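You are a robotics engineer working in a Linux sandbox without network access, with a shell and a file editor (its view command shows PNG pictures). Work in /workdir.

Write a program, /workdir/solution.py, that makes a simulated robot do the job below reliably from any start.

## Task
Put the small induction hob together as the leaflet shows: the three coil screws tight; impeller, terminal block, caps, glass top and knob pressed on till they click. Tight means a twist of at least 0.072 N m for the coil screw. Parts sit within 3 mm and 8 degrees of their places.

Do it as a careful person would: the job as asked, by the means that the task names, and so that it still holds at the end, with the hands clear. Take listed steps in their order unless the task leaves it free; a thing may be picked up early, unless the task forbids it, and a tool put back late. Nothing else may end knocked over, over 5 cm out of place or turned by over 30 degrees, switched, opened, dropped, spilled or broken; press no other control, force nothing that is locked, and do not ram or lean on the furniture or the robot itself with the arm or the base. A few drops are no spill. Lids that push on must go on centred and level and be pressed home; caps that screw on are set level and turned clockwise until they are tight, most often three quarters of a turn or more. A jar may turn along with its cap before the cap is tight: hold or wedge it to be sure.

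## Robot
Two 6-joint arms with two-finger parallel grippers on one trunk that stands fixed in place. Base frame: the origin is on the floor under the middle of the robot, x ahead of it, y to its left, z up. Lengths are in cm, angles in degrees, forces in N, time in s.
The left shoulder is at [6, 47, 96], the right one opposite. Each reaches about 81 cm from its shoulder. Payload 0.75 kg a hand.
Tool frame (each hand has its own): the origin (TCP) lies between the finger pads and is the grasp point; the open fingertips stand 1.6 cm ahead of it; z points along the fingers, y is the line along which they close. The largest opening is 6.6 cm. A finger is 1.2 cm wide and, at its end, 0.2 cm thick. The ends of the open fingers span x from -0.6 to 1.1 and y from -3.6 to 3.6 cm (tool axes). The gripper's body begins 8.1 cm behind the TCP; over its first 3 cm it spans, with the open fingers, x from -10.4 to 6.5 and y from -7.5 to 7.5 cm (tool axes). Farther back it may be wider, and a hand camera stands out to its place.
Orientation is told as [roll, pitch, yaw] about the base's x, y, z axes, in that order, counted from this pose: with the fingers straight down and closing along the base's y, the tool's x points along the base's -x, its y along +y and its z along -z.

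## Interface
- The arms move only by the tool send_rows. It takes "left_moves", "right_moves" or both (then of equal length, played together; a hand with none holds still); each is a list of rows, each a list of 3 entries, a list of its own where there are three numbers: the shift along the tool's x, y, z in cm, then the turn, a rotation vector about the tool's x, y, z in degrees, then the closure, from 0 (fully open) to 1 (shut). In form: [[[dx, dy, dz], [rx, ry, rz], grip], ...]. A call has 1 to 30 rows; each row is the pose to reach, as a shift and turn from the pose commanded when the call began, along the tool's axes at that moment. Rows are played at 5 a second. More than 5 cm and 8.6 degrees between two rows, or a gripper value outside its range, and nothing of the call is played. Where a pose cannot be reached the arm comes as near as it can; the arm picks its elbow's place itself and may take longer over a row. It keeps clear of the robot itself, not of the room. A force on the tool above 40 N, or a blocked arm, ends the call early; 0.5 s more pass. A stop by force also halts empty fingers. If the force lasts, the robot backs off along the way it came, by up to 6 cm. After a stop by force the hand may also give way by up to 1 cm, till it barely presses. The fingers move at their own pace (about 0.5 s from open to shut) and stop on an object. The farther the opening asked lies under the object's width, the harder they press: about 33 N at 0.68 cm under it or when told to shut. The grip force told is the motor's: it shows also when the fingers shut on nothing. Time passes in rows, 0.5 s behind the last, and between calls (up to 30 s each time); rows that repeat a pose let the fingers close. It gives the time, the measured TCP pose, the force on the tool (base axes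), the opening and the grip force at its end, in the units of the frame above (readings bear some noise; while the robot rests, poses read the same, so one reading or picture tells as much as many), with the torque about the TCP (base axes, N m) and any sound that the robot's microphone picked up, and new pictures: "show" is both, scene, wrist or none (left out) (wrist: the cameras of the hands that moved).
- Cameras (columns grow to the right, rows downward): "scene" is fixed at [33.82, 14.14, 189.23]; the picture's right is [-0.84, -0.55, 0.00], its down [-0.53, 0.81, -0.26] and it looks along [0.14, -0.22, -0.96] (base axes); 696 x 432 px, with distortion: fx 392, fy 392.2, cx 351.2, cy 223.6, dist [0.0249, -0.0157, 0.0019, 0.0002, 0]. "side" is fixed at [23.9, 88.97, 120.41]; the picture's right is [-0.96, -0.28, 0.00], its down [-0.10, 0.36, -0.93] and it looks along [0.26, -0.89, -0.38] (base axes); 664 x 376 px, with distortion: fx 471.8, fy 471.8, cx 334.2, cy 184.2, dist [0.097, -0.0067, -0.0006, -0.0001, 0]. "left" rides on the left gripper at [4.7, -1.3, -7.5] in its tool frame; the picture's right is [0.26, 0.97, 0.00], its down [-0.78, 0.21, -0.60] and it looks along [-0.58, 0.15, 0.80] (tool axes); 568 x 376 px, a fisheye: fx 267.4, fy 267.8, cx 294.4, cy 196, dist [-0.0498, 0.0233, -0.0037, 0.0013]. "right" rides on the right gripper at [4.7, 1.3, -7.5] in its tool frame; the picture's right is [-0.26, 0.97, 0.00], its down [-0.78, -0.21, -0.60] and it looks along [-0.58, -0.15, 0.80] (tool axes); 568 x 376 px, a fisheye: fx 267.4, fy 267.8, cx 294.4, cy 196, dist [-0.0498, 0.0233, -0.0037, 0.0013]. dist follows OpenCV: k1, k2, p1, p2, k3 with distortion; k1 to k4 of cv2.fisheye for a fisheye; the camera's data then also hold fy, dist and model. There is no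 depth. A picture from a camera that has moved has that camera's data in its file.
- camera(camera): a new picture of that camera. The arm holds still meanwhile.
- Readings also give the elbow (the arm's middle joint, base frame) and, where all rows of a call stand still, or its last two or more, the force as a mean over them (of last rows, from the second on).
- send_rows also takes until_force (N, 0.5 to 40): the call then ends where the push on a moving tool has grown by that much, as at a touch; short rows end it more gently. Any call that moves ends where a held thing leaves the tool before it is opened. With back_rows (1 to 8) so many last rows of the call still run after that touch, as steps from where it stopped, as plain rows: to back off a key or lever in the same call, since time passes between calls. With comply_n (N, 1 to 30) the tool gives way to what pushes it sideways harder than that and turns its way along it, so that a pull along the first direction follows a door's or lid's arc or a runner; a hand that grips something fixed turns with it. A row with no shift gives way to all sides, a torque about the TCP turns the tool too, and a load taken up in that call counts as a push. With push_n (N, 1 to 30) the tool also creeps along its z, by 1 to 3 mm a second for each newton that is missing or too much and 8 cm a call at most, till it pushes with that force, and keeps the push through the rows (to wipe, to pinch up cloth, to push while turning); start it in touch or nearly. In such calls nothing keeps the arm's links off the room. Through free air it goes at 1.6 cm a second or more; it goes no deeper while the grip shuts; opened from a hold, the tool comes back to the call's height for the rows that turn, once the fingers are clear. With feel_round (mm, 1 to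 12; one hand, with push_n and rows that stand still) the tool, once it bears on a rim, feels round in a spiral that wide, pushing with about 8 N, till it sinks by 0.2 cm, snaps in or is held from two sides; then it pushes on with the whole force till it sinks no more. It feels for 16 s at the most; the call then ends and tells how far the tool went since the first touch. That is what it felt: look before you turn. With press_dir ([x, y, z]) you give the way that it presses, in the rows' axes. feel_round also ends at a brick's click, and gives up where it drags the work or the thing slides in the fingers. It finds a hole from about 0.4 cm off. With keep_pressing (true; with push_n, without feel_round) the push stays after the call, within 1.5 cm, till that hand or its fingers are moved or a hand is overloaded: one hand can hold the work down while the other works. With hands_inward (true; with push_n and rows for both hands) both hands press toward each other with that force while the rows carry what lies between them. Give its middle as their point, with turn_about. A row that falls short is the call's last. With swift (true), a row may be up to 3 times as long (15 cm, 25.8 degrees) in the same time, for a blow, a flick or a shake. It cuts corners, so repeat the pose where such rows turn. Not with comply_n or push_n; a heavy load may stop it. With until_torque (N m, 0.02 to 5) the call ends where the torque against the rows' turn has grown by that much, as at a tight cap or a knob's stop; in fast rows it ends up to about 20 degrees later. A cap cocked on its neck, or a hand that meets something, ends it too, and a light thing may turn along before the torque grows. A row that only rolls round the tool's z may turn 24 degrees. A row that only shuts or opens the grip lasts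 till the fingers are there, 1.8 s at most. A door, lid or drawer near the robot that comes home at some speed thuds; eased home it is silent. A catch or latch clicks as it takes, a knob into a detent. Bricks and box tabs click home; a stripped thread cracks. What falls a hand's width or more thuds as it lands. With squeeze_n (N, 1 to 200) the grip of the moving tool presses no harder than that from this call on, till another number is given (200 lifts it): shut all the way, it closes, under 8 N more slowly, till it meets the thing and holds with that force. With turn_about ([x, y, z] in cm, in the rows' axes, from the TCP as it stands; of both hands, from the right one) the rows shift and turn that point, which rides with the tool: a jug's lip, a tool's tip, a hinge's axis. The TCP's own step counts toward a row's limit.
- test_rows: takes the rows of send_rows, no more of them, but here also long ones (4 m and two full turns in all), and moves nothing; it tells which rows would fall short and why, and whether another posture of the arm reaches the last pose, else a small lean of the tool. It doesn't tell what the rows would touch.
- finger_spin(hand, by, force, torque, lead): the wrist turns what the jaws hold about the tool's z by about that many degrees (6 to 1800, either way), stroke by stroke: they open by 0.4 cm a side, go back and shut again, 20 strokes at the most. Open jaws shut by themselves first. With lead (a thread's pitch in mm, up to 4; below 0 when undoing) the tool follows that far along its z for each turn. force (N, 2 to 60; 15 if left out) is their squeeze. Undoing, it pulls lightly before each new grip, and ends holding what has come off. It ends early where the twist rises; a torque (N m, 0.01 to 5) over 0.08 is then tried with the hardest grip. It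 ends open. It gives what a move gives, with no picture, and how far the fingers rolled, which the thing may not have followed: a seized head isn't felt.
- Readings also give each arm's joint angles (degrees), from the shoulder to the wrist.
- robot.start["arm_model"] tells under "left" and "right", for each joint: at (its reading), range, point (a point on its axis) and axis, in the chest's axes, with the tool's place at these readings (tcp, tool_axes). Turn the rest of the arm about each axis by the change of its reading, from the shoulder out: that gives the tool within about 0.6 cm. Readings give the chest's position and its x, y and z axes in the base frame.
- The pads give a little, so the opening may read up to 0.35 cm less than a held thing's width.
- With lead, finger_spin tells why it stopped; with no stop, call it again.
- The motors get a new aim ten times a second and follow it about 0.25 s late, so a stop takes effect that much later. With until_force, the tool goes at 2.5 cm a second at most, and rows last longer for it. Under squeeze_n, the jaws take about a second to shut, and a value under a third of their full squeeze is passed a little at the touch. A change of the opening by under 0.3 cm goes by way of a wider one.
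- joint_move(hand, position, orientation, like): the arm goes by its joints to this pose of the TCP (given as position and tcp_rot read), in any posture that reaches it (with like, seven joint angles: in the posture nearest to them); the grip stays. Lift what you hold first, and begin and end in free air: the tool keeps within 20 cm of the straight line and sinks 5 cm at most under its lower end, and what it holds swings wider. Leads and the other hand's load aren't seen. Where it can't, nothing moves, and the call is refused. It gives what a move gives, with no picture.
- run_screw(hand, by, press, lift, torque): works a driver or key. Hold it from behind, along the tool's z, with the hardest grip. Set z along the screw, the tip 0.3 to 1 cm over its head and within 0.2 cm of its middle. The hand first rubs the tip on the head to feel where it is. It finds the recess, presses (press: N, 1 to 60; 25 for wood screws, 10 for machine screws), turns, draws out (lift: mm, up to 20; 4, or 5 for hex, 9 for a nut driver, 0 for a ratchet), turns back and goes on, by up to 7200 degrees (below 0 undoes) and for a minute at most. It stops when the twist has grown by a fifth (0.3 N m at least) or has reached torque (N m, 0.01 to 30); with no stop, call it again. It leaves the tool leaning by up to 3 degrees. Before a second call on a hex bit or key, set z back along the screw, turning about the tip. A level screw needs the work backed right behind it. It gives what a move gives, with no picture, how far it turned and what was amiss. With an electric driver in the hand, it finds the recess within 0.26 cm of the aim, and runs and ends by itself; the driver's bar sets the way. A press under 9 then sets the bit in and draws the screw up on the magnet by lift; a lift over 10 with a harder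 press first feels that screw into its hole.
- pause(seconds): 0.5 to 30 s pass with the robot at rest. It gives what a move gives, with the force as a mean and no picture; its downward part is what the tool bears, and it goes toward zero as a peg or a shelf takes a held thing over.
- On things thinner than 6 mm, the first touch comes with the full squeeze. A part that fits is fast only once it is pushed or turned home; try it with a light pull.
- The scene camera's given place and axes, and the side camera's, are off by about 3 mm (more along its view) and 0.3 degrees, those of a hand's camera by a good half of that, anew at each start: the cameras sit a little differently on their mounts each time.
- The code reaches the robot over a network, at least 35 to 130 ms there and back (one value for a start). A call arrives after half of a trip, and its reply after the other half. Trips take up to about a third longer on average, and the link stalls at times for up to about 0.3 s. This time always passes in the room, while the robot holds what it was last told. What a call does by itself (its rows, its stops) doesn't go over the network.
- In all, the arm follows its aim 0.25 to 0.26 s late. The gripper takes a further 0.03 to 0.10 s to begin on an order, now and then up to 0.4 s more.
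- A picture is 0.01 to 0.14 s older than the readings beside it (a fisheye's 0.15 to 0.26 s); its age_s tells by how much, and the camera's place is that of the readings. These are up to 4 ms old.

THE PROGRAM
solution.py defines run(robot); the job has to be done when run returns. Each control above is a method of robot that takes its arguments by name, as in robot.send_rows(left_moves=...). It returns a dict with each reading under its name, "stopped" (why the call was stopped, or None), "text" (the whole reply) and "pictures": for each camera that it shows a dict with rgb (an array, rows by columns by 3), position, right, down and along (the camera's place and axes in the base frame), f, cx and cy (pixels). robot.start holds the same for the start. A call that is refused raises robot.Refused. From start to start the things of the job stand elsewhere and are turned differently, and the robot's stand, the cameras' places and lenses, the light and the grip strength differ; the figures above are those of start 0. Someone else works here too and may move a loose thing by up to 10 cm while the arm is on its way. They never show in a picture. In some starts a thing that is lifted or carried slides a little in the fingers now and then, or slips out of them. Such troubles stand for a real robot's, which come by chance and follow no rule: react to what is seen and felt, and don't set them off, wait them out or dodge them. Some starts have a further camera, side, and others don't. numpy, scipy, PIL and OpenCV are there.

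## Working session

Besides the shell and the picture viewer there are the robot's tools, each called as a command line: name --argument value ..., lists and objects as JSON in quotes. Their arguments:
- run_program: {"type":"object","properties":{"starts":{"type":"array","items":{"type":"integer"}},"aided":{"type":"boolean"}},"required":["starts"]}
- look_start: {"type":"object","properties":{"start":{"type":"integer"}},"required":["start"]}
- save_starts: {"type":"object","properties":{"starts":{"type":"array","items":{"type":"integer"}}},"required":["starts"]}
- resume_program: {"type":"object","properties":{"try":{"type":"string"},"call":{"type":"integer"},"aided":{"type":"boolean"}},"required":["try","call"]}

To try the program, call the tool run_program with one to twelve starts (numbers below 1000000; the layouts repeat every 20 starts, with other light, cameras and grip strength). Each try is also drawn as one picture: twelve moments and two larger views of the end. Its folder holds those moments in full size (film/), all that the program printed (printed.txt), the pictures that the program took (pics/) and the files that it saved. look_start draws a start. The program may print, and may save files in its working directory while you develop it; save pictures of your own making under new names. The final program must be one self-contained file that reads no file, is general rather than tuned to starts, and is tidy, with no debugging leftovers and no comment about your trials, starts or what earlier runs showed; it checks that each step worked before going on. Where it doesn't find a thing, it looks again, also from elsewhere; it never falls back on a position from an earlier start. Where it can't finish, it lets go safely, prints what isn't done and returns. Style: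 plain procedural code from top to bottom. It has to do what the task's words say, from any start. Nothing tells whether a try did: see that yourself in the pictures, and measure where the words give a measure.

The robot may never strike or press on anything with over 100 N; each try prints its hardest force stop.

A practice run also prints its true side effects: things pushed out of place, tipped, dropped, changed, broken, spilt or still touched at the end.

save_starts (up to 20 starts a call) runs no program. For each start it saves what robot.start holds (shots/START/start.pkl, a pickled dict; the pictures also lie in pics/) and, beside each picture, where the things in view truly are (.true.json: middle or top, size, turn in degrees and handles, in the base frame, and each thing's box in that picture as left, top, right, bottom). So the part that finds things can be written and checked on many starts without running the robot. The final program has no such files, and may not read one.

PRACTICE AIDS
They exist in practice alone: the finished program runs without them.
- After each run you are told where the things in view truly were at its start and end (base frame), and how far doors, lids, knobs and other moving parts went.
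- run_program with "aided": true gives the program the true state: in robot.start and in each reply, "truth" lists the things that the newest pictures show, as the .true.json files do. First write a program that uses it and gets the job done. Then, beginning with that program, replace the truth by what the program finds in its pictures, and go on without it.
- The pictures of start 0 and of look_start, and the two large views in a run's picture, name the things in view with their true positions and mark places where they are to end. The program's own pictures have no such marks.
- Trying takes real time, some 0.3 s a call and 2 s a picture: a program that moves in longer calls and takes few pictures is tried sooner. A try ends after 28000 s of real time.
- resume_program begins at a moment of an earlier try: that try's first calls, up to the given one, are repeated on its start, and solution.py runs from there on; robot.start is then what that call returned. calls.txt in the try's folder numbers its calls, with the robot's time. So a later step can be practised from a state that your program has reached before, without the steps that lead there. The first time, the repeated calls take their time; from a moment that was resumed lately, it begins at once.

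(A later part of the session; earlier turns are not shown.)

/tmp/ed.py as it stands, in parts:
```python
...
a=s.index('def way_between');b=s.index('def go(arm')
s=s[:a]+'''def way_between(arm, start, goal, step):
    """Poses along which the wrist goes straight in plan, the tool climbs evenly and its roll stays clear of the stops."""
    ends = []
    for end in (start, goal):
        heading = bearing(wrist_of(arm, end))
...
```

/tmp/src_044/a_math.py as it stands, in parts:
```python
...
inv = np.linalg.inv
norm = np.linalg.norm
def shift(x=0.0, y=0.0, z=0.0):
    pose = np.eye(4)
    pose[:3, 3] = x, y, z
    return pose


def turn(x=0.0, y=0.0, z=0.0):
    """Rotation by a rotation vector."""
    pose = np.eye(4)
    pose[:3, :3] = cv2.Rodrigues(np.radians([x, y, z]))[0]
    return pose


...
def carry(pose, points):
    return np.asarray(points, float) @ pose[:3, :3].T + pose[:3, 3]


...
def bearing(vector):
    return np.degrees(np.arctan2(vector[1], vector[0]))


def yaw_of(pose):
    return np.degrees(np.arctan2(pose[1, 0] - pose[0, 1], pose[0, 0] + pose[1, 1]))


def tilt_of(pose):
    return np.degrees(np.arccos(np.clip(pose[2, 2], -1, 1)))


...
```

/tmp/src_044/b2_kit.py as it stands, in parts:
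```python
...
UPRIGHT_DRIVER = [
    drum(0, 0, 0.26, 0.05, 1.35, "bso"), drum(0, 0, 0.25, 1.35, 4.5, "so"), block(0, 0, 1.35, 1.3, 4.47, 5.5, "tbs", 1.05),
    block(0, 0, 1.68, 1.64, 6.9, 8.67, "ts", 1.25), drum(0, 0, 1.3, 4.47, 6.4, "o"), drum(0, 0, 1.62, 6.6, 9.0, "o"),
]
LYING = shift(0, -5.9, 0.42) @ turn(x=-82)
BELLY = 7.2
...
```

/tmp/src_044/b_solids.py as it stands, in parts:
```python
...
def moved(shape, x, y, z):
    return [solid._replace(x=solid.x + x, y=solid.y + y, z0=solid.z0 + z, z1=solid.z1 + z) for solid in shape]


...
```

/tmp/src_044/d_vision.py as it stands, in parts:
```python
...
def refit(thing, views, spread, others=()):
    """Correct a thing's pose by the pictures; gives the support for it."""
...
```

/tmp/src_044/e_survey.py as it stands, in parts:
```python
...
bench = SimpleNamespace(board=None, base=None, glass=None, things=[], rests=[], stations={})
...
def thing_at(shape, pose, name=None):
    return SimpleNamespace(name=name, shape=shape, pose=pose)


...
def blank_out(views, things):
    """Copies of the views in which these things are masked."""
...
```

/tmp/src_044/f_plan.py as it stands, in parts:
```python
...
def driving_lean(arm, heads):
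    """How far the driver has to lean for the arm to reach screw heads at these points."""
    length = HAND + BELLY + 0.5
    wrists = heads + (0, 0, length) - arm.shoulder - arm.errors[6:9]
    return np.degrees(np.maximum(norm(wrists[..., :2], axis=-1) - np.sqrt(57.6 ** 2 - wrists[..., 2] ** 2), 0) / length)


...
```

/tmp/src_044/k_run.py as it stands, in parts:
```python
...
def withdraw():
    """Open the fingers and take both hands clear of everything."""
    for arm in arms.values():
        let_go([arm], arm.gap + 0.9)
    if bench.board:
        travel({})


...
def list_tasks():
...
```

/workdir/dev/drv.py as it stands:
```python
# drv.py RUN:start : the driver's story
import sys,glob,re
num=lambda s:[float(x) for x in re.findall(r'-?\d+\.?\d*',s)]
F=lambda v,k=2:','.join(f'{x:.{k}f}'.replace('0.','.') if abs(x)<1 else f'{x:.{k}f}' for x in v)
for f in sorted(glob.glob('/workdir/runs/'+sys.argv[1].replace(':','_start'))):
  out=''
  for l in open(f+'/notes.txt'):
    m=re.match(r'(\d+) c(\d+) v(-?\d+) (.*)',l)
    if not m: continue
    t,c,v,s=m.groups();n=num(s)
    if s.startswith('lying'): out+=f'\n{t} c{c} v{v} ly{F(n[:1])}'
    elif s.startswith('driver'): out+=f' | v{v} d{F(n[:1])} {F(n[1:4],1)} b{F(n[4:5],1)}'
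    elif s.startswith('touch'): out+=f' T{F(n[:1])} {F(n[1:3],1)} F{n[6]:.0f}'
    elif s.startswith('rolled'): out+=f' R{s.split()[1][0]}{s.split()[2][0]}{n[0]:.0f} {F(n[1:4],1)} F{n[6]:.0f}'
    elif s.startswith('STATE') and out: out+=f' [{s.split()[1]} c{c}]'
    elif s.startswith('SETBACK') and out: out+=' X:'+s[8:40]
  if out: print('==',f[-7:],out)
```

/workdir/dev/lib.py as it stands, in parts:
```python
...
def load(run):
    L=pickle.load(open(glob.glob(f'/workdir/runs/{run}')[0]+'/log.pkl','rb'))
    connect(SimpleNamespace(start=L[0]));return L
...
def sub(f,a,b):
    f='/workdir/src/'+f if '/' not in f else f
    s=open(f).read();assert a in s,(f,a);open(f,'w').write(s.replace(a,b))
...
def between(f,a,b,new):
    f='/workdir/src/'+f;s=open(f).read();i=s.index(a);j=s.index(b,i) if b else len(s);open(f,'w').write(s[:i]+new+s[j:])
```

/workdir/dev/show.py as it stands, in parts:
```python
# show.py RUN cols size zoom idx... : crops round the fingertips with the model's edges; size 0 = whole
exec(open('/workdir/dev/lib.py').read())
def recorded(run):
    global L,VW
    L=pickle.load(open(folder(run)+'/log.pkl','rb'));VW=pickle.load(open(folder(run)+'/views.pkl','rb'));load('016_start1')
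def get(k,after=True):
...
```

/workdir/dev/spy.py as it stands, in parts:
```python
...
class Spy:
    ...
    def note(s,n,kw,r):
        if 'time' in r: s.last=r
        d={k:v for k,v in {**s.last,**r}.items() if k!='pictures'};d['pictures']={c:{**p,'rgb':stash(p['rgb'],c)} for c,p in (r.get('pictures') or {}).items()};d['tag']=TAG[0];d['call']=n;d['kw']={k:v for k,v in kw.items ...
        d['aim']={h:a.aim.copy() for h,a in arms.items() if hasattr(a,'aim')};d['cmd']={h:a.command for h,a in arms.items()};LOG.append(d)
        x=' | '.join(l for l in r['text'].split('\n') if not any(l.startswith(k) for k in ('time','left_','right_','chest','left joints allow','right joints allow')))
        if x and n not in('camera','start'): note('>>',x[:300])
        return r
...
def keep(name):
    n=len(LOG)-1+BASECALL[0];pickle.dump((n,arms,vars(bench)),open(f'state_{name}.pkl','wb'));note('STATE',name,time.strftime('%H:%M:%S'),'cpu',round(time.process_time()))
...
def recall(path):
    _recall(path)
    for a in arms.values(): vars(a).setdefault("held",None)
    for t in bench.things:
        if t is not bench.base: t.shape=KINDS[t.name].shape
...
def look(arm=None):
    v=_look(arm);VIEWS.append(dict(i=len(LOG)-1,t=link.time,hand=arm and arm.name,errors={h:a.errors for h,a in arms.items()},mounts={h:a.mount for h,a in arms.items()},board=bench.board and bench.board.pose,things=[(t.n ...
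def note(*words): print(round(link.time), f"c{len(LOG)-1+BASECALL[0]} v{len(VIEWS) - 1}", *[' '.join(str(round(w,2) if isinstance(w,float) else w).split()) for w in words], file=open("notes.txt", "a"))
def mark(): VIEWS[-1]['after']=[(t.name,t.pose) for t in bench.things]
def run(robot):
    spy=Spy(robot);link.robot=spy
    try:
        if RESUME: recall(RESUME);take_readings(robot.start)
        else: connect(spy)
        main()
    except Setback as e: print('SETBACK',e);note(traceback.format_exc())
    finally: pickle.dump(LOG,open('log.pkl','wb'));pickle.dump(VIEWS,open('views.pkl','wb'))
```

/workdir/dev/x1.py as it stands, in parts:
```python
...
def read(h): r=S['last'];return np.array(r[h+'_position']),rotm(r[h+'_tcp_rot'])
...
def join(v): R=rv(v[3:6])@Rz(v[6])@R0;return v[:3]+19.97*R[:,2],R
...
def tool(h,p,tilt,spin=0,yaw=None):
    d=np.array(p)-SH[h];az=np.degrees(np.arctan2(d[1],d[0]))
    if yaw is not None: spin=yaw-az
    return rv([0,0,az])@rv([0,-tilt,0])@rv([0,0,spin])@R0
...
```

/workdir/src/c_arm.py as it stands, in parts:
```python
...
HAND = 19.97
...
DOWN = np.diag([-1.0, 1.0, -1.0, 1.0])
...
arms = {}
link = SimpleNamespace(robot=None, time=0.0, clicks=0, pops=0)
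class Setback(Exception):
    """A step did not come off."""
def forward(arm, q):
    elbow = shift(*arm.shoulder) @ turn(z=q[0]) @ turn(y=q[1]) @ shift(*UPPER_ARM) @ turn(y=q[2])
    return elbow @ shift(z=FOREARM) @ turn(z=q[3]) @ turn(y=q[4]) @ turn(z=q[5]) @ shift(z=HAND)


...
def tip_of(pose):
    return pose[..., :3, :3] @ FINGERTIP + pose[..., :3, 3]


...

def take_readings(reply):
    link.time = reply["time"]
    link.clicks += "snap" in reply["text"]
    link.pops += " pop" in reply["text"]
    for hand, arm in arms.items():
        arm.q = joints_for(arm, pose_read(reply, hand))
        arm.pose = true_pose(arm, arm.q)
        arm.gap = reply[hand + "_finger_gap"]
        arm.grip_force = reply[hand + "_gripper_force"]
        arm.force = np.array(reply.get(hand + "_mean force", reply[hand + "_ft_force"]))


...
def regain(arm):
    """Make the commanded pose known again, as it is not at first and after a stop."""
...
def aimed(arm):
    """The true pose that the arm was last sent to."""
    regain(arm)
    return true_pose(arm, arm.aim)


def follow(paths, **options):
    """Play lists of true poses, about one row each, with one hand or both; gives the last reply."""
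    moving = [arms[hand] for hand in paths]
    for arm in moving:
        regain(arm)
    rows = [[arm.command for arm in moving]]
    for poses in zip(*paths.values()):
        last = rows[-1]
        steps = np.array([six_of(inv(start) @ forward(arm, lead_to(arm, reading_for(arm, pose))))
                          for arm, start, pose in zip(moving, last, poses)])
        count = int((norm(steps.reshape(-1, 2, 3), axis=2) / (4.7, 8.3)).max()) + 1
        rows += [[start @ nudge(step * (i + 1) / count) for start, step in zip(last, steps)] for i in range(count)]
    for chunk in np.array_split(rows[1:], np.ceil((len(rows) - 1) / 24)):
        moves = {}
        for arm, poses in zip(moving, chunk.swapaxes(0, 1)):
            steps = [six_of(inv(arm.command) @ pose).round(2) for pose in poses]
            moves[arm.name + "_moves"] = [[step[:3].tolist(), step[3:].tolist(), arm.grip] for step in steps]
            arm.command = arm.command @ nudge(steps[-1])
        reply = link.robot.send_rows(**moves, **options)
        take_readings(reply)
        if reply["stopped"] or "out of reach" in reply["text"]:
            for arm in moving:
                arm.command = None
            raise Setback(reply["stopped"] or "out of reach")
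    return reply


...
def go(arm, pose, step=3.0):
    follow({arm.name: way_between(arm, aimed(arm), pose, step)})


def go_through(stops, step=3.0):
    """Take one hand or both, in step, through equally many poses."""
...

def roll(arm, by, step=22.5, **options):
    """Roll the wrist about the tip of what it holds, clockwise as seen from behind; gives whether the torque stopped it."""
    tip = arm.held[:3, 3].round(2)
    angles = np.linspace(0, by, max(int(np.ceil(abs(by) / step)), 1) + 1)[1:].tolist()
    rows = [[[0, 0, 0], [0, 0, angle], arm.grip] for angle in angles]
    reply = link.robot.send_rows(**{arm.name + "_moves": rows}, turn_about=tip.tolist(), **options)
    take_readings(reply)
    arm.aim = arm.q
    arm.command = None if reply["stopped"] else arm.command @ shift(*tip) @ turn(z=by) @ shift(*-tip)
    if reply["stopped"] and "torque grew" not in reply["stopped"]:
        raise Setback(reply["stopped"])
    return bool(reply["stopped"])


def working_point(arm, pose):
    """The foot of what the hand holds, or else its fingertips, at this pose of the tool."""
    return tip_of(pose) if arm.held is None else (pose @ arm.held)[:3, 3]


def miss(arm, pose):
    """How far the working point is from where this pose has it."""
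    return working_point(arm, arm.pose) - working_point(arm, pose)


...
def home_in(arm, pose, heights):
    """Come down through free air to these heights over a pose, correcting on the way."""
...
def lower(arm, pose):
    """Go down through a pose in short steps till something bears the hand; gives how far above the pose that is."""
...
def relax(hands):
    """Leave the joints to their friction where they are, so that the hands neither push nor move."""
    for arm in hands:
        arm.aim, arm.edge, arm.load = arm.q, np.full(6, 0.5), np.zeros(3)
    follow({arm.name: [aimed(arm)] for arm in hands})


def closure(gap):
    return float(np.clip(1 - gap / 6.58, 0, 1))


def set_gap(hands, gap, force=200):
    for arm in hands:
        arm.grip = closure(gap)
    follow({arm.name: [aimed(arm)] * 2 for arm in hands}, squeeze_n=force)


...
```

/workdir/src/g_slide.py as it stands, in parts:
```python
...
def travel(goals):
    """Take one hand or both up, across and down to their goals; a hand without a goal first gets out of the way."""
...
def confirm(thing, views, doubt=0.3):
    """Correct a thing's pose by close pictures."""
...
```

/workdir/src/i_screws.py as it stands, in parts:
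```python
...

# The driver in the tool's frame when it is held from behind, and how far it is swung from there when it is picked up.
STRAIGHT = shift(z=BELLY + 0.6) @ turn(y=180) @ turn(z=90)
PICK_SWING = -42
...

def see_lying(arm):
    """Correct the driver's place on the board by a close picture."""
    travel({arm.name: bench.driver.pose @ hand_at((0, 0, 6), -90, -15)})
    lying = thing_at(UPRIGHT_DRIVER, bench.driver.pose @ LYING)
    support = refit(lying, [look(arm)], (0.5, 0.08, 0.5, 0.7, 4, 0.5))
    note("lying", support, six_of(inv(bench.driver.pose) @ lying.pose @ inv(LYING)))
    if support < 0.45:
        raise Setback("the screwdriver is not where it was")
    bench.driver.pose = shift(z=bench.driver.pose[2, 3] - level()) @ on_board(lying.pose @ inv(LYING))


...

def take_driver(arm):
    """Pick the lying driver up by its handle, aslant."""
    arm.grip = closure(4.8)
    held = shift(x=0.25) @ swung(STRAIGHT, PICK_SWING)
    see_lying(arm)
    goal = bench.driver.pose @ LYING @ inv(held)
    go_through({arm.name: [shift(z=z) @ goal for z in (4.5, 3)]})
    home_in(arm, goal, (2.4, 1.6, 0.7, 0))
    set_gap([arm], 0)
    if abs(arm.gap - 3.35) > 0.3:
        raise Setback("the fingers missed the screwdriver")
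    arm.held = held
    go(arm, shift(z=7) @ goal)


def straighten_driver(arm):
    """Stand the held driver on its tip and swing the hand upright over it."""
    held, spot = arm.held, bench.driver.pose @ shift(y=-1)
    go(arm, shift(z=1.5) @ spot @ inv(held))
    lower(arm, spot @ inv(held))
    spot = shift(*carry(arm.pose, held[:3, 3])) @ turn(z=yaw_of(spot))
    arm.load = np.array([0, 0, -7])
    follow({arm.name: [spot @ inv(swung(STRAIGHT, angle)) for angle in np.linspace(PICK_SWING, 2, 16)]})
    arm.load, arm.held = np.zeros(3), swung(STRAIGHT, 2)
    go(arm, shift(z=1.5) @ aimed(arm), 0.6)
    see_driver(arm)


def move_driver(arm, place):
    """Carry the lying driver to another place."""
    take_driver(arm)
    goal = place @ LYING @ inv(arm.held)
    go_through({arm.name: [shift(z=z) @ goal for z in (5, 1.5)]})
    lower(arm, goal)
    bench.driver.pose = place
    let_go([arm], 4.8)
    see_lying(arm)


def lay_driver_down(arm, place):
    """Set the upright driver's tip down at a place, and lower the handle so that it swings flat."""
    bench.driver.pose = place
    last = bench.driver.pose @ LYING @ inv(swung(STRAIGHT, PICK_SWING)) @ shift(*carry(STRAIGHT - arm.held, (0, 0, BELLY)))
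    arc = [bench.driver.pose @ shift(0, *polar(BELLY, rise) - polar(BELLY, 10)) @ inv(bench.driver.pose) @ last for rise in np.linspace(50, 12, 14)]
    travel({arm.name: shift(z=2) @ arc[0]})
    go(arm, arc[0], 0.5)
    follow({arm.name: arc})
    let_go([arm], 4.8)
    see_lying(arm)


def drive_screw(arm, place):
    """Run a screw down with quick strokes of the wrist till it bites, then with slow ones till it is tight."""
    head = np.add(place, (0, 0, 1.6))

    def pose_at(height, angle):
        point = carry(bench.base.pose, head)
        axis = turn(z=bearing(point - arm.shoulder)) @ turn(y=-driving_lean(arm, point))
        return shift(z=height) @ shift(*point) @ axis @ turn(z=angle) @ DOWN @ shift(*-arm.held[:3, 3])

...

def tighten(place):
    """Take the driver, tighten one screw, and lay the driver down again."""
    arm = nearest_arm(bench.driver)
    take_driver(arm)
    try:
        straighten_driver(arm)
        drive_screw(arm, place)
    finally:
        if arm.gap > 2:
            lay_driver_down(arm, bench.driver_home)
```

```bash
cd /workdir && python dev/drv.py '048:*' | cut -c1-1500; for s in 13 15 16 19; do echo == $s; grep -E 'lying|driver|touch|rolled|SETBACK|Setback' runs/043_start$s/notes.txt | cut -c1-110 | head -50; done
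```

```text
== start15 
1334 c866 v122 ly.79 | v123 d.52 -.7,.3,7.7 b-.0 | v124 d.62 -.7,.3,7.7 b.0 T4.88 .0,-.0 F7
1402 c902 v125 ly.76 X:row 1 steps farther than a row c
1484 c940 v138 ly.79 | v139 d.49 -1.6,.0,7.7 b-.1 | v140 d.55 -2.0,.1,7.5 b-.1
1550 c973 v141 ly.75 X:the screwdriver has shifted in t
1630 c1011 v154 ly.77 | v155 d.40 -.4,-.0,7.8 b-.1 | v156 d.50 -1.1,.1,7.7 b-.0
1695 c1044 v157 ly.77 X:the screwdriver has shifted in t
1775 c1082 v170 ly.79 | v171 d.39 .0,-.2,7.9 b.4 | v172 d.34 -.1,-.3,7.8 b.4
1839 c1115 v173 ly.78 X:the screwdriver has shifted in t
== start20 
1858 c1184 v171 ly.84 | v172 d.30 -.4,.0,7.8 b-.2
1908 c1212 v173 ly.84 X:the screwdriver has shifted in t
1987 c1250 v186 ly.86 | v187 d.48 -1.2,.1,7.7 b-.0 | v188 d.67 -1.6,.1,7.5 b-.1
2052 c1282 v189 ly.85 X:the screwdriver has shifted in t
2134 c1320 v202 ly.85 | v203 d.34 .0,-.0,7.8 b.0
2185 c1349 v204 ly.84 X:the screwdriver has shifted in t
2268 c1387 v217 ly.84 | v218 d.34 -.0,.1,7.7 b-.1
2315 c1412 v219 ly.82 X:the screwdriver has shifted in t
== start22 
1406 c896 v126 ly.85 | v127 d.40 -.8,.0,7.7 b-.2 | v128 d.46 -1.7,.0,7.5 b-.2
1470 c927 v129 ly.86 X:the screwdriver has shifted in t
1554 c965 v142 ly.86 X:stopped in row 5 (left hand): th
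1653 c1014 v155 ly.84 | v156 d.60 -.7,.2,7.6 b-.2 | v157 d.67 -.7,.3,7.6 b-.2 T4.59 .1,-.1 F8
1728 c1056 v158 ly.85 X:row 1 steps farther than a row c
1809 c1094 v171 ly.84 | v172 d.60 -.2,.3,7.6 b-.0 | v173 d.64 -.3,.3,7.6 b-.1 T4.59 .1,-.2 F6 RFF133 -.2,-.0,-.1 F6 | v174 d.68 -.3,.3,7.6 b-.1 T4.38 -.1,-.1 F7 RFF132 -.2,-.1,-.1 F2 | v175 d.66 -.3,.2,7.5 b-.1 T4.43 .1,-.1 F6 RFF133 -.9,-.8,-.7 F2 | v176 d.63 -.1,-.1,7.5 b-.1 T4.66 .0,-.1 F6 RFF132 -.1,.0,-.1 F6 | v177 d.63 -.1,-.1,7.4 b-.1 T4.62 .0,-.1 F6 RFF132 -.2,.0,-.3 F0 | v178 d.65 -.1,-.1,7.4 b-.1 T4.56 .1,-.1 F8 RFF132 -.3,.0,-.4 F6 | v179 d.64 .0,-.1,7.4 b-.1 T4.35 .1,-.1 F6 RFF132 -.6,-.5,-.6 F5 | v180 d.65 -.0,-.1,7.4 b-.1 T4.43 .1,-.1 F6 RFF132 -.7,-.4,-.6 F2 | v181 d.66 -.1,-.1,7.4 b-.1 T4.55 .1,-.1 F11 RFF132 -.2,.1,-.3 F6 | v182 d.61 -.1,-.2,7.4 b-.1 T4.22 .0,.1 F7 RFF133 -.0,.1,-.1 F6 | v183 d.65 -.3,-.2,7.4 b-.1 T4.41 .1,-.1 F10 RFF132 -.2,.1,-.3 F5 | v184 d.66 -.2,-.2,7.4 b-.1 T4.00 .1,-.1 F7 RFT71 -.3,-.0,-.2 F5 | v185 d.66 -.2,-.1,7.3 b-.1 T4.29 .0,-.2 F11 RTF-2 -.2,-.4,-.4 F4 | v186 d.63 -.6,-.1,7.3 b-.1 T4.06 .1,.1 F7
2133 c1300 v187 ly.84 X:row 1 steps farther than a row c
== start23 
1459 c916 v126 ly.87 X:stopped in row 1 (left hand): th
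1556 c965 v139 ly.87 | v140 d.37 .1,-.0,7.8 b.2 | v141 d.48 .7,-.2,7.8 b.5 T2.94 -.1,-.0 F-0
1636 c1011 v142 ly.87 X:row 1 steps farther than a row c
1719 c1049 v155 ly.87 | v156 d.36 -1.0,-.0,7.7 b-.3 | v157 d.39 -1.0,-.0,7.7 b-.4
1784 c1081 v158 ly.88 X:the screwdriver has shifted in t
1865 c1119 v171 ly.87 | v172 d.63 -.6,.2,7.7 b.1 | v173 d.70 -.6,.2,7.7 b.1 T4.61 .1,-.0 F6
1939 c1160 v174 ly.86 X:row 1 steps farther than a row c
== start24 
1410 c892 v126 ly.88 | v127 d.44 .0,-.0,7.8 b-.0 | v128 d.47 -.9,.1,7.7 b-.0
1472 c922 v129 ly.86 X:the screwdriver has shifted in t
1552 c960 v142 ly.88 | v143 d.47 .1,.1,7.7 b-.1 | v144 d.55 -.9,.2,7.5 b-.1
1614 c990 v145 ly.88 X:the screwdriver has shifted in t
1695 c1028 v158 ly.88 | v159 d.46 .6,.1,7.8 b.1 | v160 d.56 -.5,.2,7.7 b.1 T4.83 .0,.0 F8
1769 c1069 v161 ly.86 X:row 1 steps farther than a row c
1850 c1107 v174 ly.88 | v175 d.43 -.1,.1,7.8 b-.1 | v176 d.53 -.7,.3,7.7 b-.0 T4.45 .3,-.0 F6
1926 c1151 v177 ly.88 X:row 1 steps farther than a row c
== start25 
1765 c1174 v158 ly.87 | v159 d.47 .1,-.1,7.8 b.0 | v160 d.50 -.9,-.1,7.7 b.0
1827 c1205 v161 ly.88 X:the screwdriver has shifted in t
1906 c1243 v174 ly.87 | v175 d.52 .1,-.0,7.8 b.1 | v176 d.51 -.8,-.0,7.7 b.1 T4.77 .1,-.1 F8
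1976 c1282 v177 ly.87 X:row 1 steps farther than a row c
2056 c1320 v190 ly.88 | v191 d.41 -.6,-.1,7.8 b-.1 | v192 d.52 -1.1,-.0,7.6 b.1
2120 c1352 v193 ly.86 X:the screwdriver has shifted in t
2202 c1390 v206 ly.87 | v207 d.51 .2,.1,7.8 b-.0 | v208 d.58 -.8,.2,7.7 b-.0 T4.81 .0,-.1 F6
2273 c1429 v209 ly.86 X:row 1 steps farther than a row c
== 13
104 c56 v24 find screwdriver [0.57 0.35] [40.2 38.21 75.18]
904 c589 v96 Traceback (most recent call last): File "solution.py", line 2006, in run main() ~~~~^^ File "solu
== 15
101 c56 v24 find screwdriver [0.57 0.32] [39.92 38.13 75.07]
834 c610 v98 Traceback (most recent call last): File "solution.py", line 2006, in run main() ~~~~^^ File "solu
== 16
106 c56 v24 find screwdriver [0.54 0.35] [39.91 38.35 75.32]
361 c189 v40 Traceback (most recent call last): File "solution.py", line 2006, in run main() ~~~~^^ File "solu
== 19
101 c56 v24 find screwdriver [0.6 0.36] [40.38 37.98 75.3 ]
1269 c891 v142 lying 0.86 [ 0.02 0.04 0.11 0.33 -0.02 0.3 ]
1293 c909 v143 driver 0.67 [-0.35 -0.26 7.79] [-0.26 0.05 0.6 ]
1302 c912 v144 driver 0.66 [-0.4 -0.29 7.79] [-0.28 0.04 0.6 ]
1309 c919 v144 touch 4.61 [ 0.01 -0.27 -0.09] [-8.6 8.9 7.5]
1313 c920 v144 rolled False False 131.82 [-2.9 2.7 7.9]
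1318 c923 v145 driver 0.77 [ 0.1 -0.43 7.58] [-0.37 0.03 0.41]
1327 c933 v145 touch 4.42 [ 0.02 -0.29 -0.19] [-3.4 2.3 7.4]
1330 c934 v145 rolled False False 132.64 [-3.7 4.3 3.5]
1336 c937 v146 driver 0.64 [-0.13 -0.18 7.5 ] [-0.34 0.02 0.31]
1341 c943 v146 touch 4.39 [ 0.1 -0.01 -0.03] [-2.9 2.9 7. ]
1344 c944 v146 rolled False False 132.62 [ 2.7 -1. 10.9]
1350 c947 v147 driver 0.63 [-0.28 -0.14 7.49] [-0.34 0.01 0.3 ]
1358 c957 v147 touch 4.32 [ 0.12 -0.19 -0.07] [-1.3 0.6 8.6]
1362 c958 v147 rolled False False 132.63 [-2.5 3.1 6. ]
1367 c961 v148 driver 0.65 [-0.15 -0.19 7.43] [-0.37 0.04 0.23]
1373 c968 v148 touch 4.52 [ 0.23 -0.08 0.2 ] [-3.1 1.3 9.4]
1376 c969 v148 rolled False False 132.37 [-6.1 6. 0.6]
1382 c972 v149 driver 0.69 [-0.2 -0.23 7.38] [-0.36 0.03 0.19]
1388 c980 v149 touch 4.35 [ 0.03 -0.32 -0.07] [-0.8 0.3 7.8]
1393 c981 v149 rolled False False 132.56 [ 3.3 -3.8 9.2]
1399 c984 v150 driver 0.69 [ 0.08 -0.32 7.21] [-0.43 0.03 0.04]
1405 c991 v150 touch 4.06 [ 0.03 -0.02 -0.29] [-3.5 3. 6.6]
1409 c992 v150 rolled False False 132.99 [0.3 0.1 4.3]
1414 c995 v151 driver 0.59 [-0.27 -0.09 7.21] [-0.41 0.03 0.01]
1421 c1003 v151 touch 3.92 [ 0.13 -0.49 -0.14] [ 3.5 -5.3 12.2]
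1425 c1004 v151 rolled False False 132.23 [ 2.2 -3.2 12.1]
1431 c1007 v152 driver 0.61 [ 0.32 -0.29 6.84] [-0.49 0.02 -0.31]
1437 c1014 v152 touch 3.85 [ 0.11 -0.14 -0.07] [-8.1 7.9 8.8]
1439 c1015 v152 rolled False True -27.07 [-2.5 2.4 -1.7]
1444 c1019 v153 driver 0.62 [-0.12 -0.1 6.77] [-0.43 0.02 -0.42]
1449 c1025 v153 touch 4.16 [-0.11 -0.09 0.31] [-5.9 6.3 1.2]
1455 c1026 v153 rolled True True -17.21 [-5. 4.7 -1.7]
1478 c1036 v154 lying 0.84 [ 0.1 0.86 0.17 0.2 0.4 -2.69]
1544 c1077 v159 lying 0.86 [0.01 0.02 0.1 0.3 0.02 0. ]
1568 c1095 v160 driver 0.69 [-0.36 0.26 7.6 ] [-0.3 0.08 0.4 ]
1577 c1098 v161 driver 0.6 [-0.39 0.27 7.66] [-0.34 0.06 0.47]
1584 c1106 v161 touch 4.06 [ 0.3 -0.1 -0.64] [ 0.7 -0.1 7.2]
1589 c1107 v161 rolled False False 132.85 [-6.4 6.1 4.1]
1595 c1110 v162 driver 0.59 [-0.46 0.29 7.63] [-0.33 0.07 0.43]
1602 c1119 v162 touch 3.43 [-0.02 -0.26 -0.63] [-0.2 -0.5 7. ]
1606 c1120 v162 rolled False True 47.46 [-3.7 5.3 -1.8]
1612 c1124 v163 driver 0.78 [1.21 0.33 7.3 ] [-0.39 0.03 0.28]
1619 c1132 v163 touch 3.57 [ 0.03 0.02 -0.49] [-4.9 4.7 8. ]
1622 c1133 v163 rolled True True -102.28 [-0.6 0.7 1.3]
1646 c1144 v164 lying 0.86 [ 0.46 0.78 0.14 0.19 0.15 -1.08]
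1715 c1187 v169 lying 0.86 [ 0.01 0.01 0.1 0.32 0.02 -0.05]
1736 c1202 v170 driver 0.54 [0.07 0.1 7.57] [-0.09 -0. 0.37]
1746 c1205 v171 driver 0.6 [-0.69 0.28 7.52] [-0.27 0.04 0.34]
1751 c1211 v171 touch 4.77 [ 0.23 -0.01 0.07] [ 0.4 -0.4 6.5]
```

```bash
cd /workdir && ls runs/048_start22; cat runs/048_start22/printed.txt | cut -c1-400; grep -n -B3 -A3 'leaves\|left the\|stopped in row' runs/048_start2[23]/notes.txt | grep -v 'torque grew' | cut -c1-330 | head -50; grep -l 'slip\|left the' runs/*/notes.txt
```

```text
calls.txt
film
film.png
log.pkl
notes.txt
pics
printed.txt
rgb.bin
solution.py
state_t1.pkl
state_t10.pkl
state_t11.pkl
state_t12.pkl
state_t13.pkl
state_t14.pkl
state_t15.pkl
state_t16.pkl
state_t17.pkl
state_t18.pkl
state_t2.pkl
state_t3.pkl
state_t4.pkl
state_t5.pkl
state_t6.pkl
state_t7.pkl
state_t8.pkl
state_t9.pkl
views.pkl
Could not tighten a screw: the screwdriver has shifted in the hand.
Could not tighten a screw: stopped in row 5 (left hand): the held thing left the tool; the commanded pose is now the measured one.
Could not tighten a screw: row 1 steps farther than a row can; nothing moved.
Could not tighten a screw: row 1 steps farther than a row can; nothing moved.
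runs/048_start22/notes.txt-422-1534 c962 v141 find heat sensor [0.9 0.38] [ 40.69 -32.48 75.17]
runs/048_start22/notes.txt-423-1534 c962 v141 stations [ 56. 10. -179.] [ 56. 10. -179.] [54. 8. 90.] [54. -4. 90.] [54. -4. 90.]
runs/048_start22/notes.txt-424-1554 c965 v142 lying 0.86 [-0.03 0.04 0.11 0.32 -0.02 0.28]
runs/048_start22/notes.txt:425:1567 c975 v142 >> stopped in row 5 (left hand): the held thing left the tool; the commanded pose is now the measured one
runs/048_start22/notes.txt:426:1569 c975 v142 SETBACK stopped in row 5 (left hand): the held thing left the tool; the commanded pose is now the measured one
runs/048_start22/notes.txt-427-1633 c1011 v154 find glass top [0.76 0.7 ] [58.63 36.38 75.24]
runs/048_start22/notes.txt-428-1633 c1011 v154 find base [0.59 0.5 ] [56.34 10.27 75.17]
runs/048_start22/notes.txt-429-1633 c1011 v154 find screwdriver [0.64 0.36] [40.64 40.7 75.17]
--
runs/048_start22/notes.txt-509-2055 c1254 v184 confirm base 0.78 [ 0.04 0.02 0.07 -0.01 0.01 0.05]
runs/048_start22/notes.txt-510-2066 c1264 v184 lowered 3.87 [ 0.11 -0.08 -0.38] [-5.9 5.7 7.2]
runs/048_start22/notes.txt-511-2066 c1264 v184 touch 4.0 [ 0.11 -0.08 -0.38] [-5.9 5.7 7.2]
runs/048_start22/notes.txt-513-2068 c1265 v184 rolled False True 71.28 [-0.26 -0.03 -0.17] [ 4.6 -4.7 5.3]
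runs/048_start22/notes.txt-514-2075 c1269 v185 driver 0.66 [-0.24 -0.07 7.35] [-0.1 -0.01 0.15]
runs/048_start22/notes.txt-515-2075 c1269 v185 confirm base 0.78 [-0.12 0.06 0.09 -0.03 0.06 0.1 ]
--
runs/048_start23/notes.txt-410-1440 c907 v125 slide [ 57.28 8.51 -178.53] [ 57.05 8.32 -179.77] [-0.06 -0.42 0.1 -0.41 0.19 -0.4 ] [-0.96 4.58 -1.77 5.41]
runs/048_start23/notes.txt-411-1442 c908 v125 slide [ 56.84 9.95 -178.4 ] [ 56.51 9.85 -179.77] [-0.13 -0.33 0.09 -0.53 0.31 -0.38] [-2.14 3.71 -3.63 5.1 ]
runs/048_start23/notes.txt-412-1459 c916 v126 lying 0.87 [-0.04 0.05 0.11 0.31 0.02 0.07]
runs/048_start23/notes.txt:413:1471 c926 v126 >> stopped in row 1 (left hand): the held thing left the tool; the commanded pose is now the measured one
runs/048_start23/notes.txt:414:1472 c926 v126 SETBACK stopped in row 1 (left hand): the held thing left the tool; the commanded pose is now the measured one
runs/048_start23/notes.txt-415-1536 c962 v138 find glass top [0.79 0.72] [59.08 36.18 75.15]
runs/048_start23/notes.txt-416-1536 c962 v138 find base [0.64 0.55] [57.14 10.1 75.13]
runs/048_start23/notes.txt-417-1536 c962 v138 find screwdriver [0.64 0.46] [41.2 39.71 75.13]
runs/048_start22/notes.txt
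runs/048_start23/notes.txt
```

```bash
cd /workdir && cat dev/tr.py dev/plot.py dev/x7.py dev/x5.py; grep -n 'c109[0-9]\|c11[0-2][0-9]' runs/048_start22/notes.txt | cut -c1-150
```

```text
# tr.py RUN hand from to : tip in the base's frame
exec(open('/workdir/dev/show.py').read())
recorded(sys.argv[1]);h=sys.argv[2];i0,i1=int(sys.argv[3]),int(sys.argv[4]);get(max(k for k,v in enumerate(VW) if v['i']<=max(i0,VW[0]['i'])))
F=lambda v,n=2:' '.join(f'{x:.{n}f}' for x in v)
for i in range(i0,min(i1+1,len(L))):
    take_readings(L[i]);a=arms[h];print(i,F(carry(inv(bench.base.pose),tip_of(a.pose))),'F',F(a.force,0),'gap',a.gap,end=' | ')
import cv2,numpy as np
COL=[(0,0,220),(0,150,0),(220,0,0),(0,150,220),(180,0,180),(150,150,0)]
def plot(series,w=620,h=380,title='',line=True):
    im=np.full((h,w,3),255,np.uint8);series=[(np.arange(len(s)),np.array(s)) if not isinstance(s,tuple) else s for s in series]
    X=np.concatenate([s[0] for s in series]);Y=np.concatenate([s[1] for s in series])
    fx=lambda x:int(45+(x-X.min())/(np.ptp(X)+1e-9)*(w-55));fy=lambda y:int(h-20-(y-Y.min())/(np.ptp(Y)+1e-9)*(h-40))
    for y in np.linspace(Y.min(),Y.max(),6): cv2.line(im,(45,fy(y)),(w,fy(y)),(220,)*3);cv2.putText(im,f'{y:.2f}',(0,fy(y)),0,.4,(0,0,0))
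    for x in np.linspace(X.min(),X.max(),6): cv2.putText(im,f'{x:.1f}',(fx(x)-25,h-4),0,.4,(0,0,0))
    for (x,y),c in zip(series,COL*9):
        p=[(fx(a),fy(b)) for a,b in zip(x,y)]
        if line: cv2.polylines(im,[np.array(p)],False,c,1,16)
        for q in p: cv2.circle(im,q,2,c,-1)
    cv2.putText(im,title,(60,14),0,.5,(0,0,0));return im
def save(ims,cols,f='/tmp/a.png'):
    ims=list(ims)
    while len(ims)%cols: ims.append(ims[0]*0)
    cv2.imwrite(f,np.vstack([np.hstack(ims[i:i+cols]) for i in range(0,len(ims),cols)]))
RESUME=None
def low(arm,pose,gain,step,narrow):
    height, push = miss(arm, pose)[2], 0.0;E=[];save=LEAD.copy();LEAD[:,3:5]*=narrow
    while height > -1.0:
        arm.aim, arm.load = arm.q, np.array([0, 0, -push])
        creep(arm, shift(*(1-gain)*miss(arm,pose)[:2],height - step) @ pose)
        before, height = height, miss(arm, pose)[2]
        push = max(push + 8 * (step-.05 - before + height), -0.5);E.append([*miss(arm,pose)[:2],before-height,push])
    arm.aim, arm.load = arm.q, np.zeros(3);LEAD[:]=save
    return E
def main():
    for b in arms.values(): go_through({b.name:[shift(z=4)@aimed(b),rest_pose(b)]})
    R={}
    for a,y in((arms['left'],47),(arms['right'],-47)):
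      for P in (hand_at((63,y,86),0,6),hand_at((66,y,86),0,25),hand_at((52,y,86),90,0)):
        for v in ((1,.25,1),(.5,.25,1),(.25,.25,1),(1,.25,.3),(.6,.25,.3),(.5,.35,1)):
            go(a,shift(z=4)@P);learn_lead(a);go(a,shift(z=2.1)@P,1.5);home_in(a,P,(1.8,1.4));R.setdefault(v,[]).extend(low(a,P,*v))
    for v,E in R.items(): E=np.array(E);note(v,len(E),'mean',E.mean(0).round(3),'sd',(E.std(0)*10).round(2),'max',abs(E).max(0))
RESUME=None;FIRST=0;LAST=23
def main():
    for i,t in enumerate(list_tasks()):
        if FIRST<=i<=LAST:
            t[1](*t[2:]);keep(f't{i+1}')
443:1790 c1091 v170 find glass top [0.77 0.71] [58.63 36.37 75.24]
444:1790 c1091 v170 find base [0.59 0.49] [56.33 10.24 75.18]
445:1790 c1091 v170 find screwdriver [0.65 0.39] [40.31 38.76 75.17]
446:1790 c1091 v170 find knob [0.82 0.43] [ 40.64 -38.94 75.16]
447:1790 c1091 v170 find sensor holder [0.86 0.6 ] [ 52.7 -43.43 75.17]
448:1790 c1091 v170 find heat sensor [0.9 0.34] [ 40.69 -32.47 75.17]
449:1790 c1091 v170 stations [ 56. 10. -179.] [ 56. 10. -179.] [54. 8. 90.] [54. -4. 90.] [54. -4. 90.]
450:1809 c1094 v171 lying 0.84 [-0.04 0. 0.12 0.33 -0.03 0.33]
451:1829 c1108 v171 lowered 0.72 [-0.06 0.03 0.08] [-5.3 2.1 9.3]
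452:1836 c1111 v172 driver 0.6 [-0.25 0.3 7.62] [-0.04 0.04 0.43]
453:1846 c1114 v173 driver 0.64 [-0.29 0.35 7.6 ] [-0.05 0.01 0.41]
454:1846 c1114 v173 confirm base 0.79 [-0.02 -0.02 -0.01 -0.02 -0.02 -0.01]
455:1856 c1124 v173 lowered 3.96 [ 0.05 -0.22 -0.11] [-3.9 3.9 6.4]
456:1856 c1124 v173 touch 4.59 [ 0.05 -0.22 -0.11] [-3.9 3.9 6.4]
457:1859 c1125 v173 rolled False False 132.9 [-0.18 -0.01 -0.08] [-6.7 5.6 5.6]
458:1865 c1128 v174 driver 0.68 [-0.28 0.31 7.58] [-0.06 0.01 0.39]
459:1865 c1128 v174 confirm base 0.78 [-0.05 0.02 0.13 0.03 0.04 -0.05]
```

```bash
cd /workdir && cat > dev/trd.py <<'E'
# trd.py RUN from to hx hy hz: driver's tip in the base's frame, per call
exec(open('/workdir/dev/show.py').read())
recorded(sys.argv[1]);i0,i1=int(sys.argv[2]),int(sys.argv[3]);get(max(k for k,v in enumerate(VW) if v['i']<=max(i0,VW[0]['i'])));H=list(map(float,sys.argv[4:7]))
F=lambda v,n=2:' '.join(f'{x:.{n}f}' for x in v)
for i in range(i0,min(i1+1,len(L))):
    take_readings(L[i]);a=arms['left'];print(i,F(carry(inv(bench.base.pose)@a.pose,H)),'F',F(a.force,0),'T',L[i]['left_wrist_torque'],'tilt',F([tilt_of(a.pose@DOWN)],1))
E
python dev/trd.py 048:22 1114 1126 -.29 .35 7.6; python dev/trd.py 048:22 1128 1140 -.28 .31 7.58
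```

```text
1114 10.66 -0.13 6.32 F 1 -0 1 T [0.08, 0.12, 0.0] tilt 0.3
1115 10.64 -0.08 5.49 F 0 -2 2 T [0.03, 0.12, 0.0] tilt 0.2
1116 10.63 -0.04 5.17 F -5 4 -1 T [0.09, 0.06, -0.04] tilt 0.4
1117 10.24 0.10 5.42 F 0 0 0 T [0.11, 0.07, -0.01] tilt 0.5
1118 10.46 0.13 5.21 F -7 6 -1 T [-0.05, -0.15, -0.02] tilt 0.2
1119 10.48 0.06 5.07 F -4 4 -1 T [-0.14, -0.07, 0.06] tilt 0.5
1120 10.55 0.05 4.88 F -5 5 1 T [-0.01, 0.05, 0.03] tilt 0.7
1121 10.42 0.10 4.87 F -3 3 3 T [0.04, 0.17, 0.02] tilt 0.5
1122 10.39 -0.11 4.60 F -5 6 0 T [-0.12, -0.12, 0.04] tilt 0.9
1123 10.41 0.18 4.57 F -1 0 5 T [0.24, 0.21, -0.02] tilt 0.5
1124 10.44 0.20 4.56 F -4 4 6 T [0.04, 0.18, 0.0] tilt 0.6
1125 10.66 -0.01 4.48 F -7 6 6 T [0.09, 0.07, 0.02] tilt 1.0
1126 10.43 0.19 6.11 F 2 -2 -3 T [-0.09, -0.14, -0.01] tilt 0.4
1128 9.94 0.76 8.24 F 3 -2 -3 T [0.03, 0.06, -0.01] tilt 2.1
1129 10.52 0.17 5.84 F -0 1 1 T [0.04, 0.12, 0.02] tilt 0.4
1130 10.53 0.02 5.41 F -6 6 -0 T [0.04, 0.06, 0.03] tilt 0.1
1131 10.38 0.08 5.28 F -4 4 -0 T [-0.05, 0.04, -0.01] tilt 0.1
1132 10.37 0.05 5.13 F -3 2 -0 T [-0.05, 0.02, -0.02] tilt 0.1
1133 10.52 0.02 4.83 F -7 6 -1 T [-0.05, -0.1, -0.01] tilt 0.7
1134 10.48 0.03 4.72 F -3 3 4 T [0.15, 0.29, -0.04] tilt 0.7
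1135 10.50 0.09 4.53 F 1 -0 2 T [0.16, 0.28, 0.01] tilt 0.6
1136 10.50 0.16 4.51 F -3 1 7 T [0.07, 0.22, -0.02] tilt 0.5
1137 10.63 0.14 4.39 F -5 5 2 T [0.12, 0.14, -0.03] tilt 0.8
1138 10.44 0.30 5.98 F 2 -2 -4 T [-0.08, -0.16, -0.02] tilt 0.5
1139 10.18 0.71 7.76 F -3 2 -0 T [0.04, 0.11, 0.05] tilt 1.7
1140 9.90 0.96 8.36 F 8 -8 -1 T [0.07, 0.07, 0.02] tilt 2.6
```

```bash
cd /workdir && cp -r src /tmp/src_048 && cat > /tmp/e.py <<'E'
exec(open('/workdir/dev/lib.py').read())
between('c_arm.py','def roll(','def working_point','''def roll_to(arm, angle):
    """Roll the wrist quickly, through free air, to this reading."""
    regain(arm)
    by = angle - arm.aim[5]
    rows = [[[0, 0, 0], [0, 0, part], arm.grip] for part in np.linspace(0, by, int(abs(by) / 22.5) + 2)[1:].tolist()]
    reply = link.robot.send_rows(**{arm.name + "_moves": rows})
    arm.command, arm.aim = arm.command @ turn(z=by), np.r_[arm.aim[:5], angle]
    check_reply(reply, [arm])


''')
sub('c_arm.py','''        take_readings(reply)
        if reply["stopped"] or "out of reach" in reply["text"]:
            for arm in moving:
                arm.command = None
            raise Setback(reply["stopped"] or "out of reach")
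    return reply
''','''        check_reply(reply, moving)
    return reply
''')
sub('c_arm.py','def follow(','''def check_reply(reply, moving):
    take_readings(reply)
    if reply["stopped"] or "out of reach" in reply["text"]:
        for arm in moving:
            arm.command, arm.load = None, np.zeros(3)
        raise Setback(reply["stopped"] or "out of reach")


def follow(''')
between('i_screws.py','# The driver in the tool','def see_lying','''# The driver in the tool's frame: as it is picked up, once it is swung straight, and pushed in between the fingers for work.
PICKED = shift(z=0.6) @ turn(y=180 - 42) @ turn(z=90) @ shift(z=-BELLY)
STRAIGHT = shift(z=0.6) @ turn(y=180) @ turn(z=90) @ shift(z=-BELLY)
DEEP = shift(z=-1.9) @ STRAIGHT

# N m: where a screw begins to bite, and where it is surely tight.
SNUG, TIGHT = 0.06, 0.14


def swung(held, angle):
    """The held driver, swung between the pads about its widest place."""
    pivot = shift(*carry(held, (0, 0, BELLY)))
    return pivot @ turn(y=angle) @ inv(pivot) @ held


def see_driver(arm):
    """Correct the driver's pose in the hand; gives the view with the driver masked."""
    view = look(arm)
    drivers = [thing_at(moved(UPRIGHT_DRIVER, 0, 0, -BELLY), view.tool.pose @ swung(arm.held, angle) @ shift(z=BELLY))
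               for angle in range(-16, 17, 4)]
    supports = [refit(driver, [view], (0.05, 0.25, 0.3, 2, 1, 1)) for driver in drivers]
    driver = drivers[np.argmax(supports)]
    arm.held = inv(view.tool.pose) @ driver.pose @ shift(z=-BELLY)
    note("driver", round(max(supports), 2), arm.held[:3, 3], carry(arm.held, (0, 0, BELLY)), arm.gap)
    mark()
    if max(supports) < 0.4:
        raise Setback("the screwdriver is not seen in the hand")
    return blank_out([view], [driver])[0]


''')
between('i_screws.py','def take_driver','def move_driver','''def take_driver(arm):
    """Pick the lying driver up by its handle, aslant."""
    arm.grip = closure(4.8)
    see_lying(arm)
    goal = bench.driver.pose @ LYING @ inv(PICKED)
    go_through({arm.name: [shift(z=z) @ goal for z in (4.5, 3)]})
    home_in(arm, goal, (2.4, 1.6, 0.7, 0))
    set_gap([arm], 0)
    if abs(arm.gap - 3.35) > 0.3:
        raise Setback("the fingers missed the screwdriver")
    arm.held = PICKED
    go(arm, shift(z=7) @ goal, 1.5)


def regrip(arm, holds, force):
    """With the driver standing on its tip, loosen the grip and take the hand through these holds."""
    standing = shift(*working_point(arm, arm.pose)) @ turn(z=yaw_of(bench.driver.pose))
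    set_gap([arm], 0, force)
    arm.load = np.array([0, 0, -6])
    follow({arm.name: [standing @ inv(hold) for hold in holds]})
    arm.held = holds[-1]
    note("regrip", force, working_point(arm, arm.pose) - standing[:3, 3], arm.force, arm.gap)
    relax([arm])
    set_gap([arm], 0)
    arm.held = arm.held @ shift(z=standing[2, 3] - working_point(arm, arm.pose)[2])


def straighten_driver(arm):
    """Stand the held driver on its tip, swing the hand upright over it and slide it down the handle."""
    spot = bench.driver.pose @ shift(y=-1)
    for _ in range(4):
        go(arm, shift(z=1.5) @ spot @ inv(arm.held))
        lower(arm, spot @ inv(arm.held))
        swing = -np.degrees(np.arcsin(arm.held[0, 3] / BELLY))
        regrip(arm, [swung(arm.held, angle) for angle in np.linspace(0, swing, int(abs(swing) / 3) + 3)], 12)
        regrip(arm, [arm.held @ shift(z=z) for z in np.linspace(0, max((arm.held - DEEP)[2, 3], 0), 8)], 5)
        go(arm, shift(z=1.5) @ aimed(arm), 0.6)
        see_driver(arm)
        if abs(arm.held[0, 3]) < 0.3:
            return
    raise Setback("the screwdriver does not come straight")


''')
sub('i_screws.py','inv(swung(STRAIGHT, PICK_SWING)) @ shift(*carry(STRAIGHT - arm.held, (0, 0, BELLY)))','inv(PICKED) @ shift(*carry(PICKED - arm.held, (0, 0, BELLY)))')
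sub('i_screws.py','''    travel({arm.name: shift(z=2) @ arc[0]})''','''    arc = [pose for pose in arc if tip_of(pose)[2] > place[2, 3] + 0.6]
    travel({arm.name: shift(z=2) @ arc[0]})''')
between('i_screws.py','def drive_screw','def tighten','''def twist(arm, angles, torque):
    """Press on the driver and turn it clockwise about its tip; gives whether the torque stopped it."""
    start, tip = arm.pose, shift(*arm.held[:3, 3])
    arm.load = np.array([0, 0, -5])
    try:
        follow({arm.name: [start @ tip @ turn(z=angle) @ inv(tip) for angle in angles]}, until_torque=torque)
    except Setback as setback:
        if "torque grew" in str(setback):
            return True
        raise
    arm.load = np.zeros(3)
    return False


def drive_screw(arm, place):
    """Run a screw down with quick strokes of the wrist till it bites, then with slow ones till it is tight."""
    head = np.add(place, (0, 0, 1.6))

    def pose_at(height):
        point = carry(bench.base.pose, head)
        axis = turn(z=bearing(point - arm.shoulder)) @ turn(y=-driving_lean(arm, point))
        return shift(z=height) @ shift(*point) @ axis @ turn(z=135) @ DOWN @ shift(*-arm.held[:3, 3])

    travel({arm.name: pose_at(2)})
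    snug = tight = False
    for _ in range(22):
        confirm(bench.base, [see_driver(arm)], 0.15)
        mark()
        if norm(arm.held[:2, 3]) > 0.9 or arm.held[2, 3] < DEEP[2, 3] - 1.5:
            raise Setback("the screwdriver has shifted in the hand")
        if tight:
            return
        go(arm, pose_at(1.1), 1)
        home_in(arm, pose_at(0), (0.8, 0.5))
        touch = head[2] + lower(arm, pose_at(0))
        note("touch", round(touch, 2), miss(arm, pose_at(0)), arm.force)
        head[2] = np.clip(touch, head[2] - 0.25, head[2] + 0.1)
        stopped = twist(arm, range(0, 120, 5), TIGHT) if snug else twist(arm, range(0, 280, 8), SNUG)
        depth = working_point(arm, arm.pose)[2] - carry(bench.base.pose, place)[2]
        note("rolled", snug, stopped, arm.q[5], np.r_[miss(arm, pose_at(0))[:2], depth + 3.1], arm.force)
        tight = snug and stopped and 0.45 < depth < 1.15
        snug = stopped
        go(arm, shift(z=1.3) @ arm.pose, 0.5)
        roll_to(arm, -135)
    raise Setback("a screw does not get tight")


''')
sub('f_plan.py','length = HAND + BELLY + 0.5','length = HAND + DEEP[2, 3]')
sub('/workdir/dev/spy.py',"def mark(): VIEWS[-1]['after']=[(t.name,t.pose) for t in bench.things]","def mark(): VIEWS[-1]['after']=[(t.name,t.pose) for t in bench.things];VIEWS[-1]['held']={h:a.held for h,a in arms.items()}")
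sub('/workdir/dev/spy.py',"if RESUME: recall(RESUME);","if RESUME: recall(which(robot));")
sub('/workdir/dev/spy.py',"def run(robot):",'''def which(robot):
    if isinstance(RESUME,str): return RESUME
    def off(p):
        a=pickle.load(open(p,'rb'))[1];return sum(norm(forward(x,x.q)[:3,3]-robot.start[h+'_position']) for h,x in a.items())
    return min(RESUME,key=off)
def run(robot):''')
E
python /tmp/e.py
cat > dev/x8.py <<'E'
RESUME=['/workdir/runs/048_start%d/state_t18.pkl'%s for s in (15,20,22,23,24,25)];FIRST=18;LAST=24
def main():
    for i,t in enumerate(list_tasks()):
        if FIRST<=i<=LAST:
            try: t[1](*t[2:])
            except Setback as e:
                print(i,'SETBACK',e);note('SETBACK',e);withdraw()
            keep(f't{i+1}')
E
./mk.sh x8; grep -n "PICK_SWING\|roll(" src/*
```

```text
2102 solution.py
```

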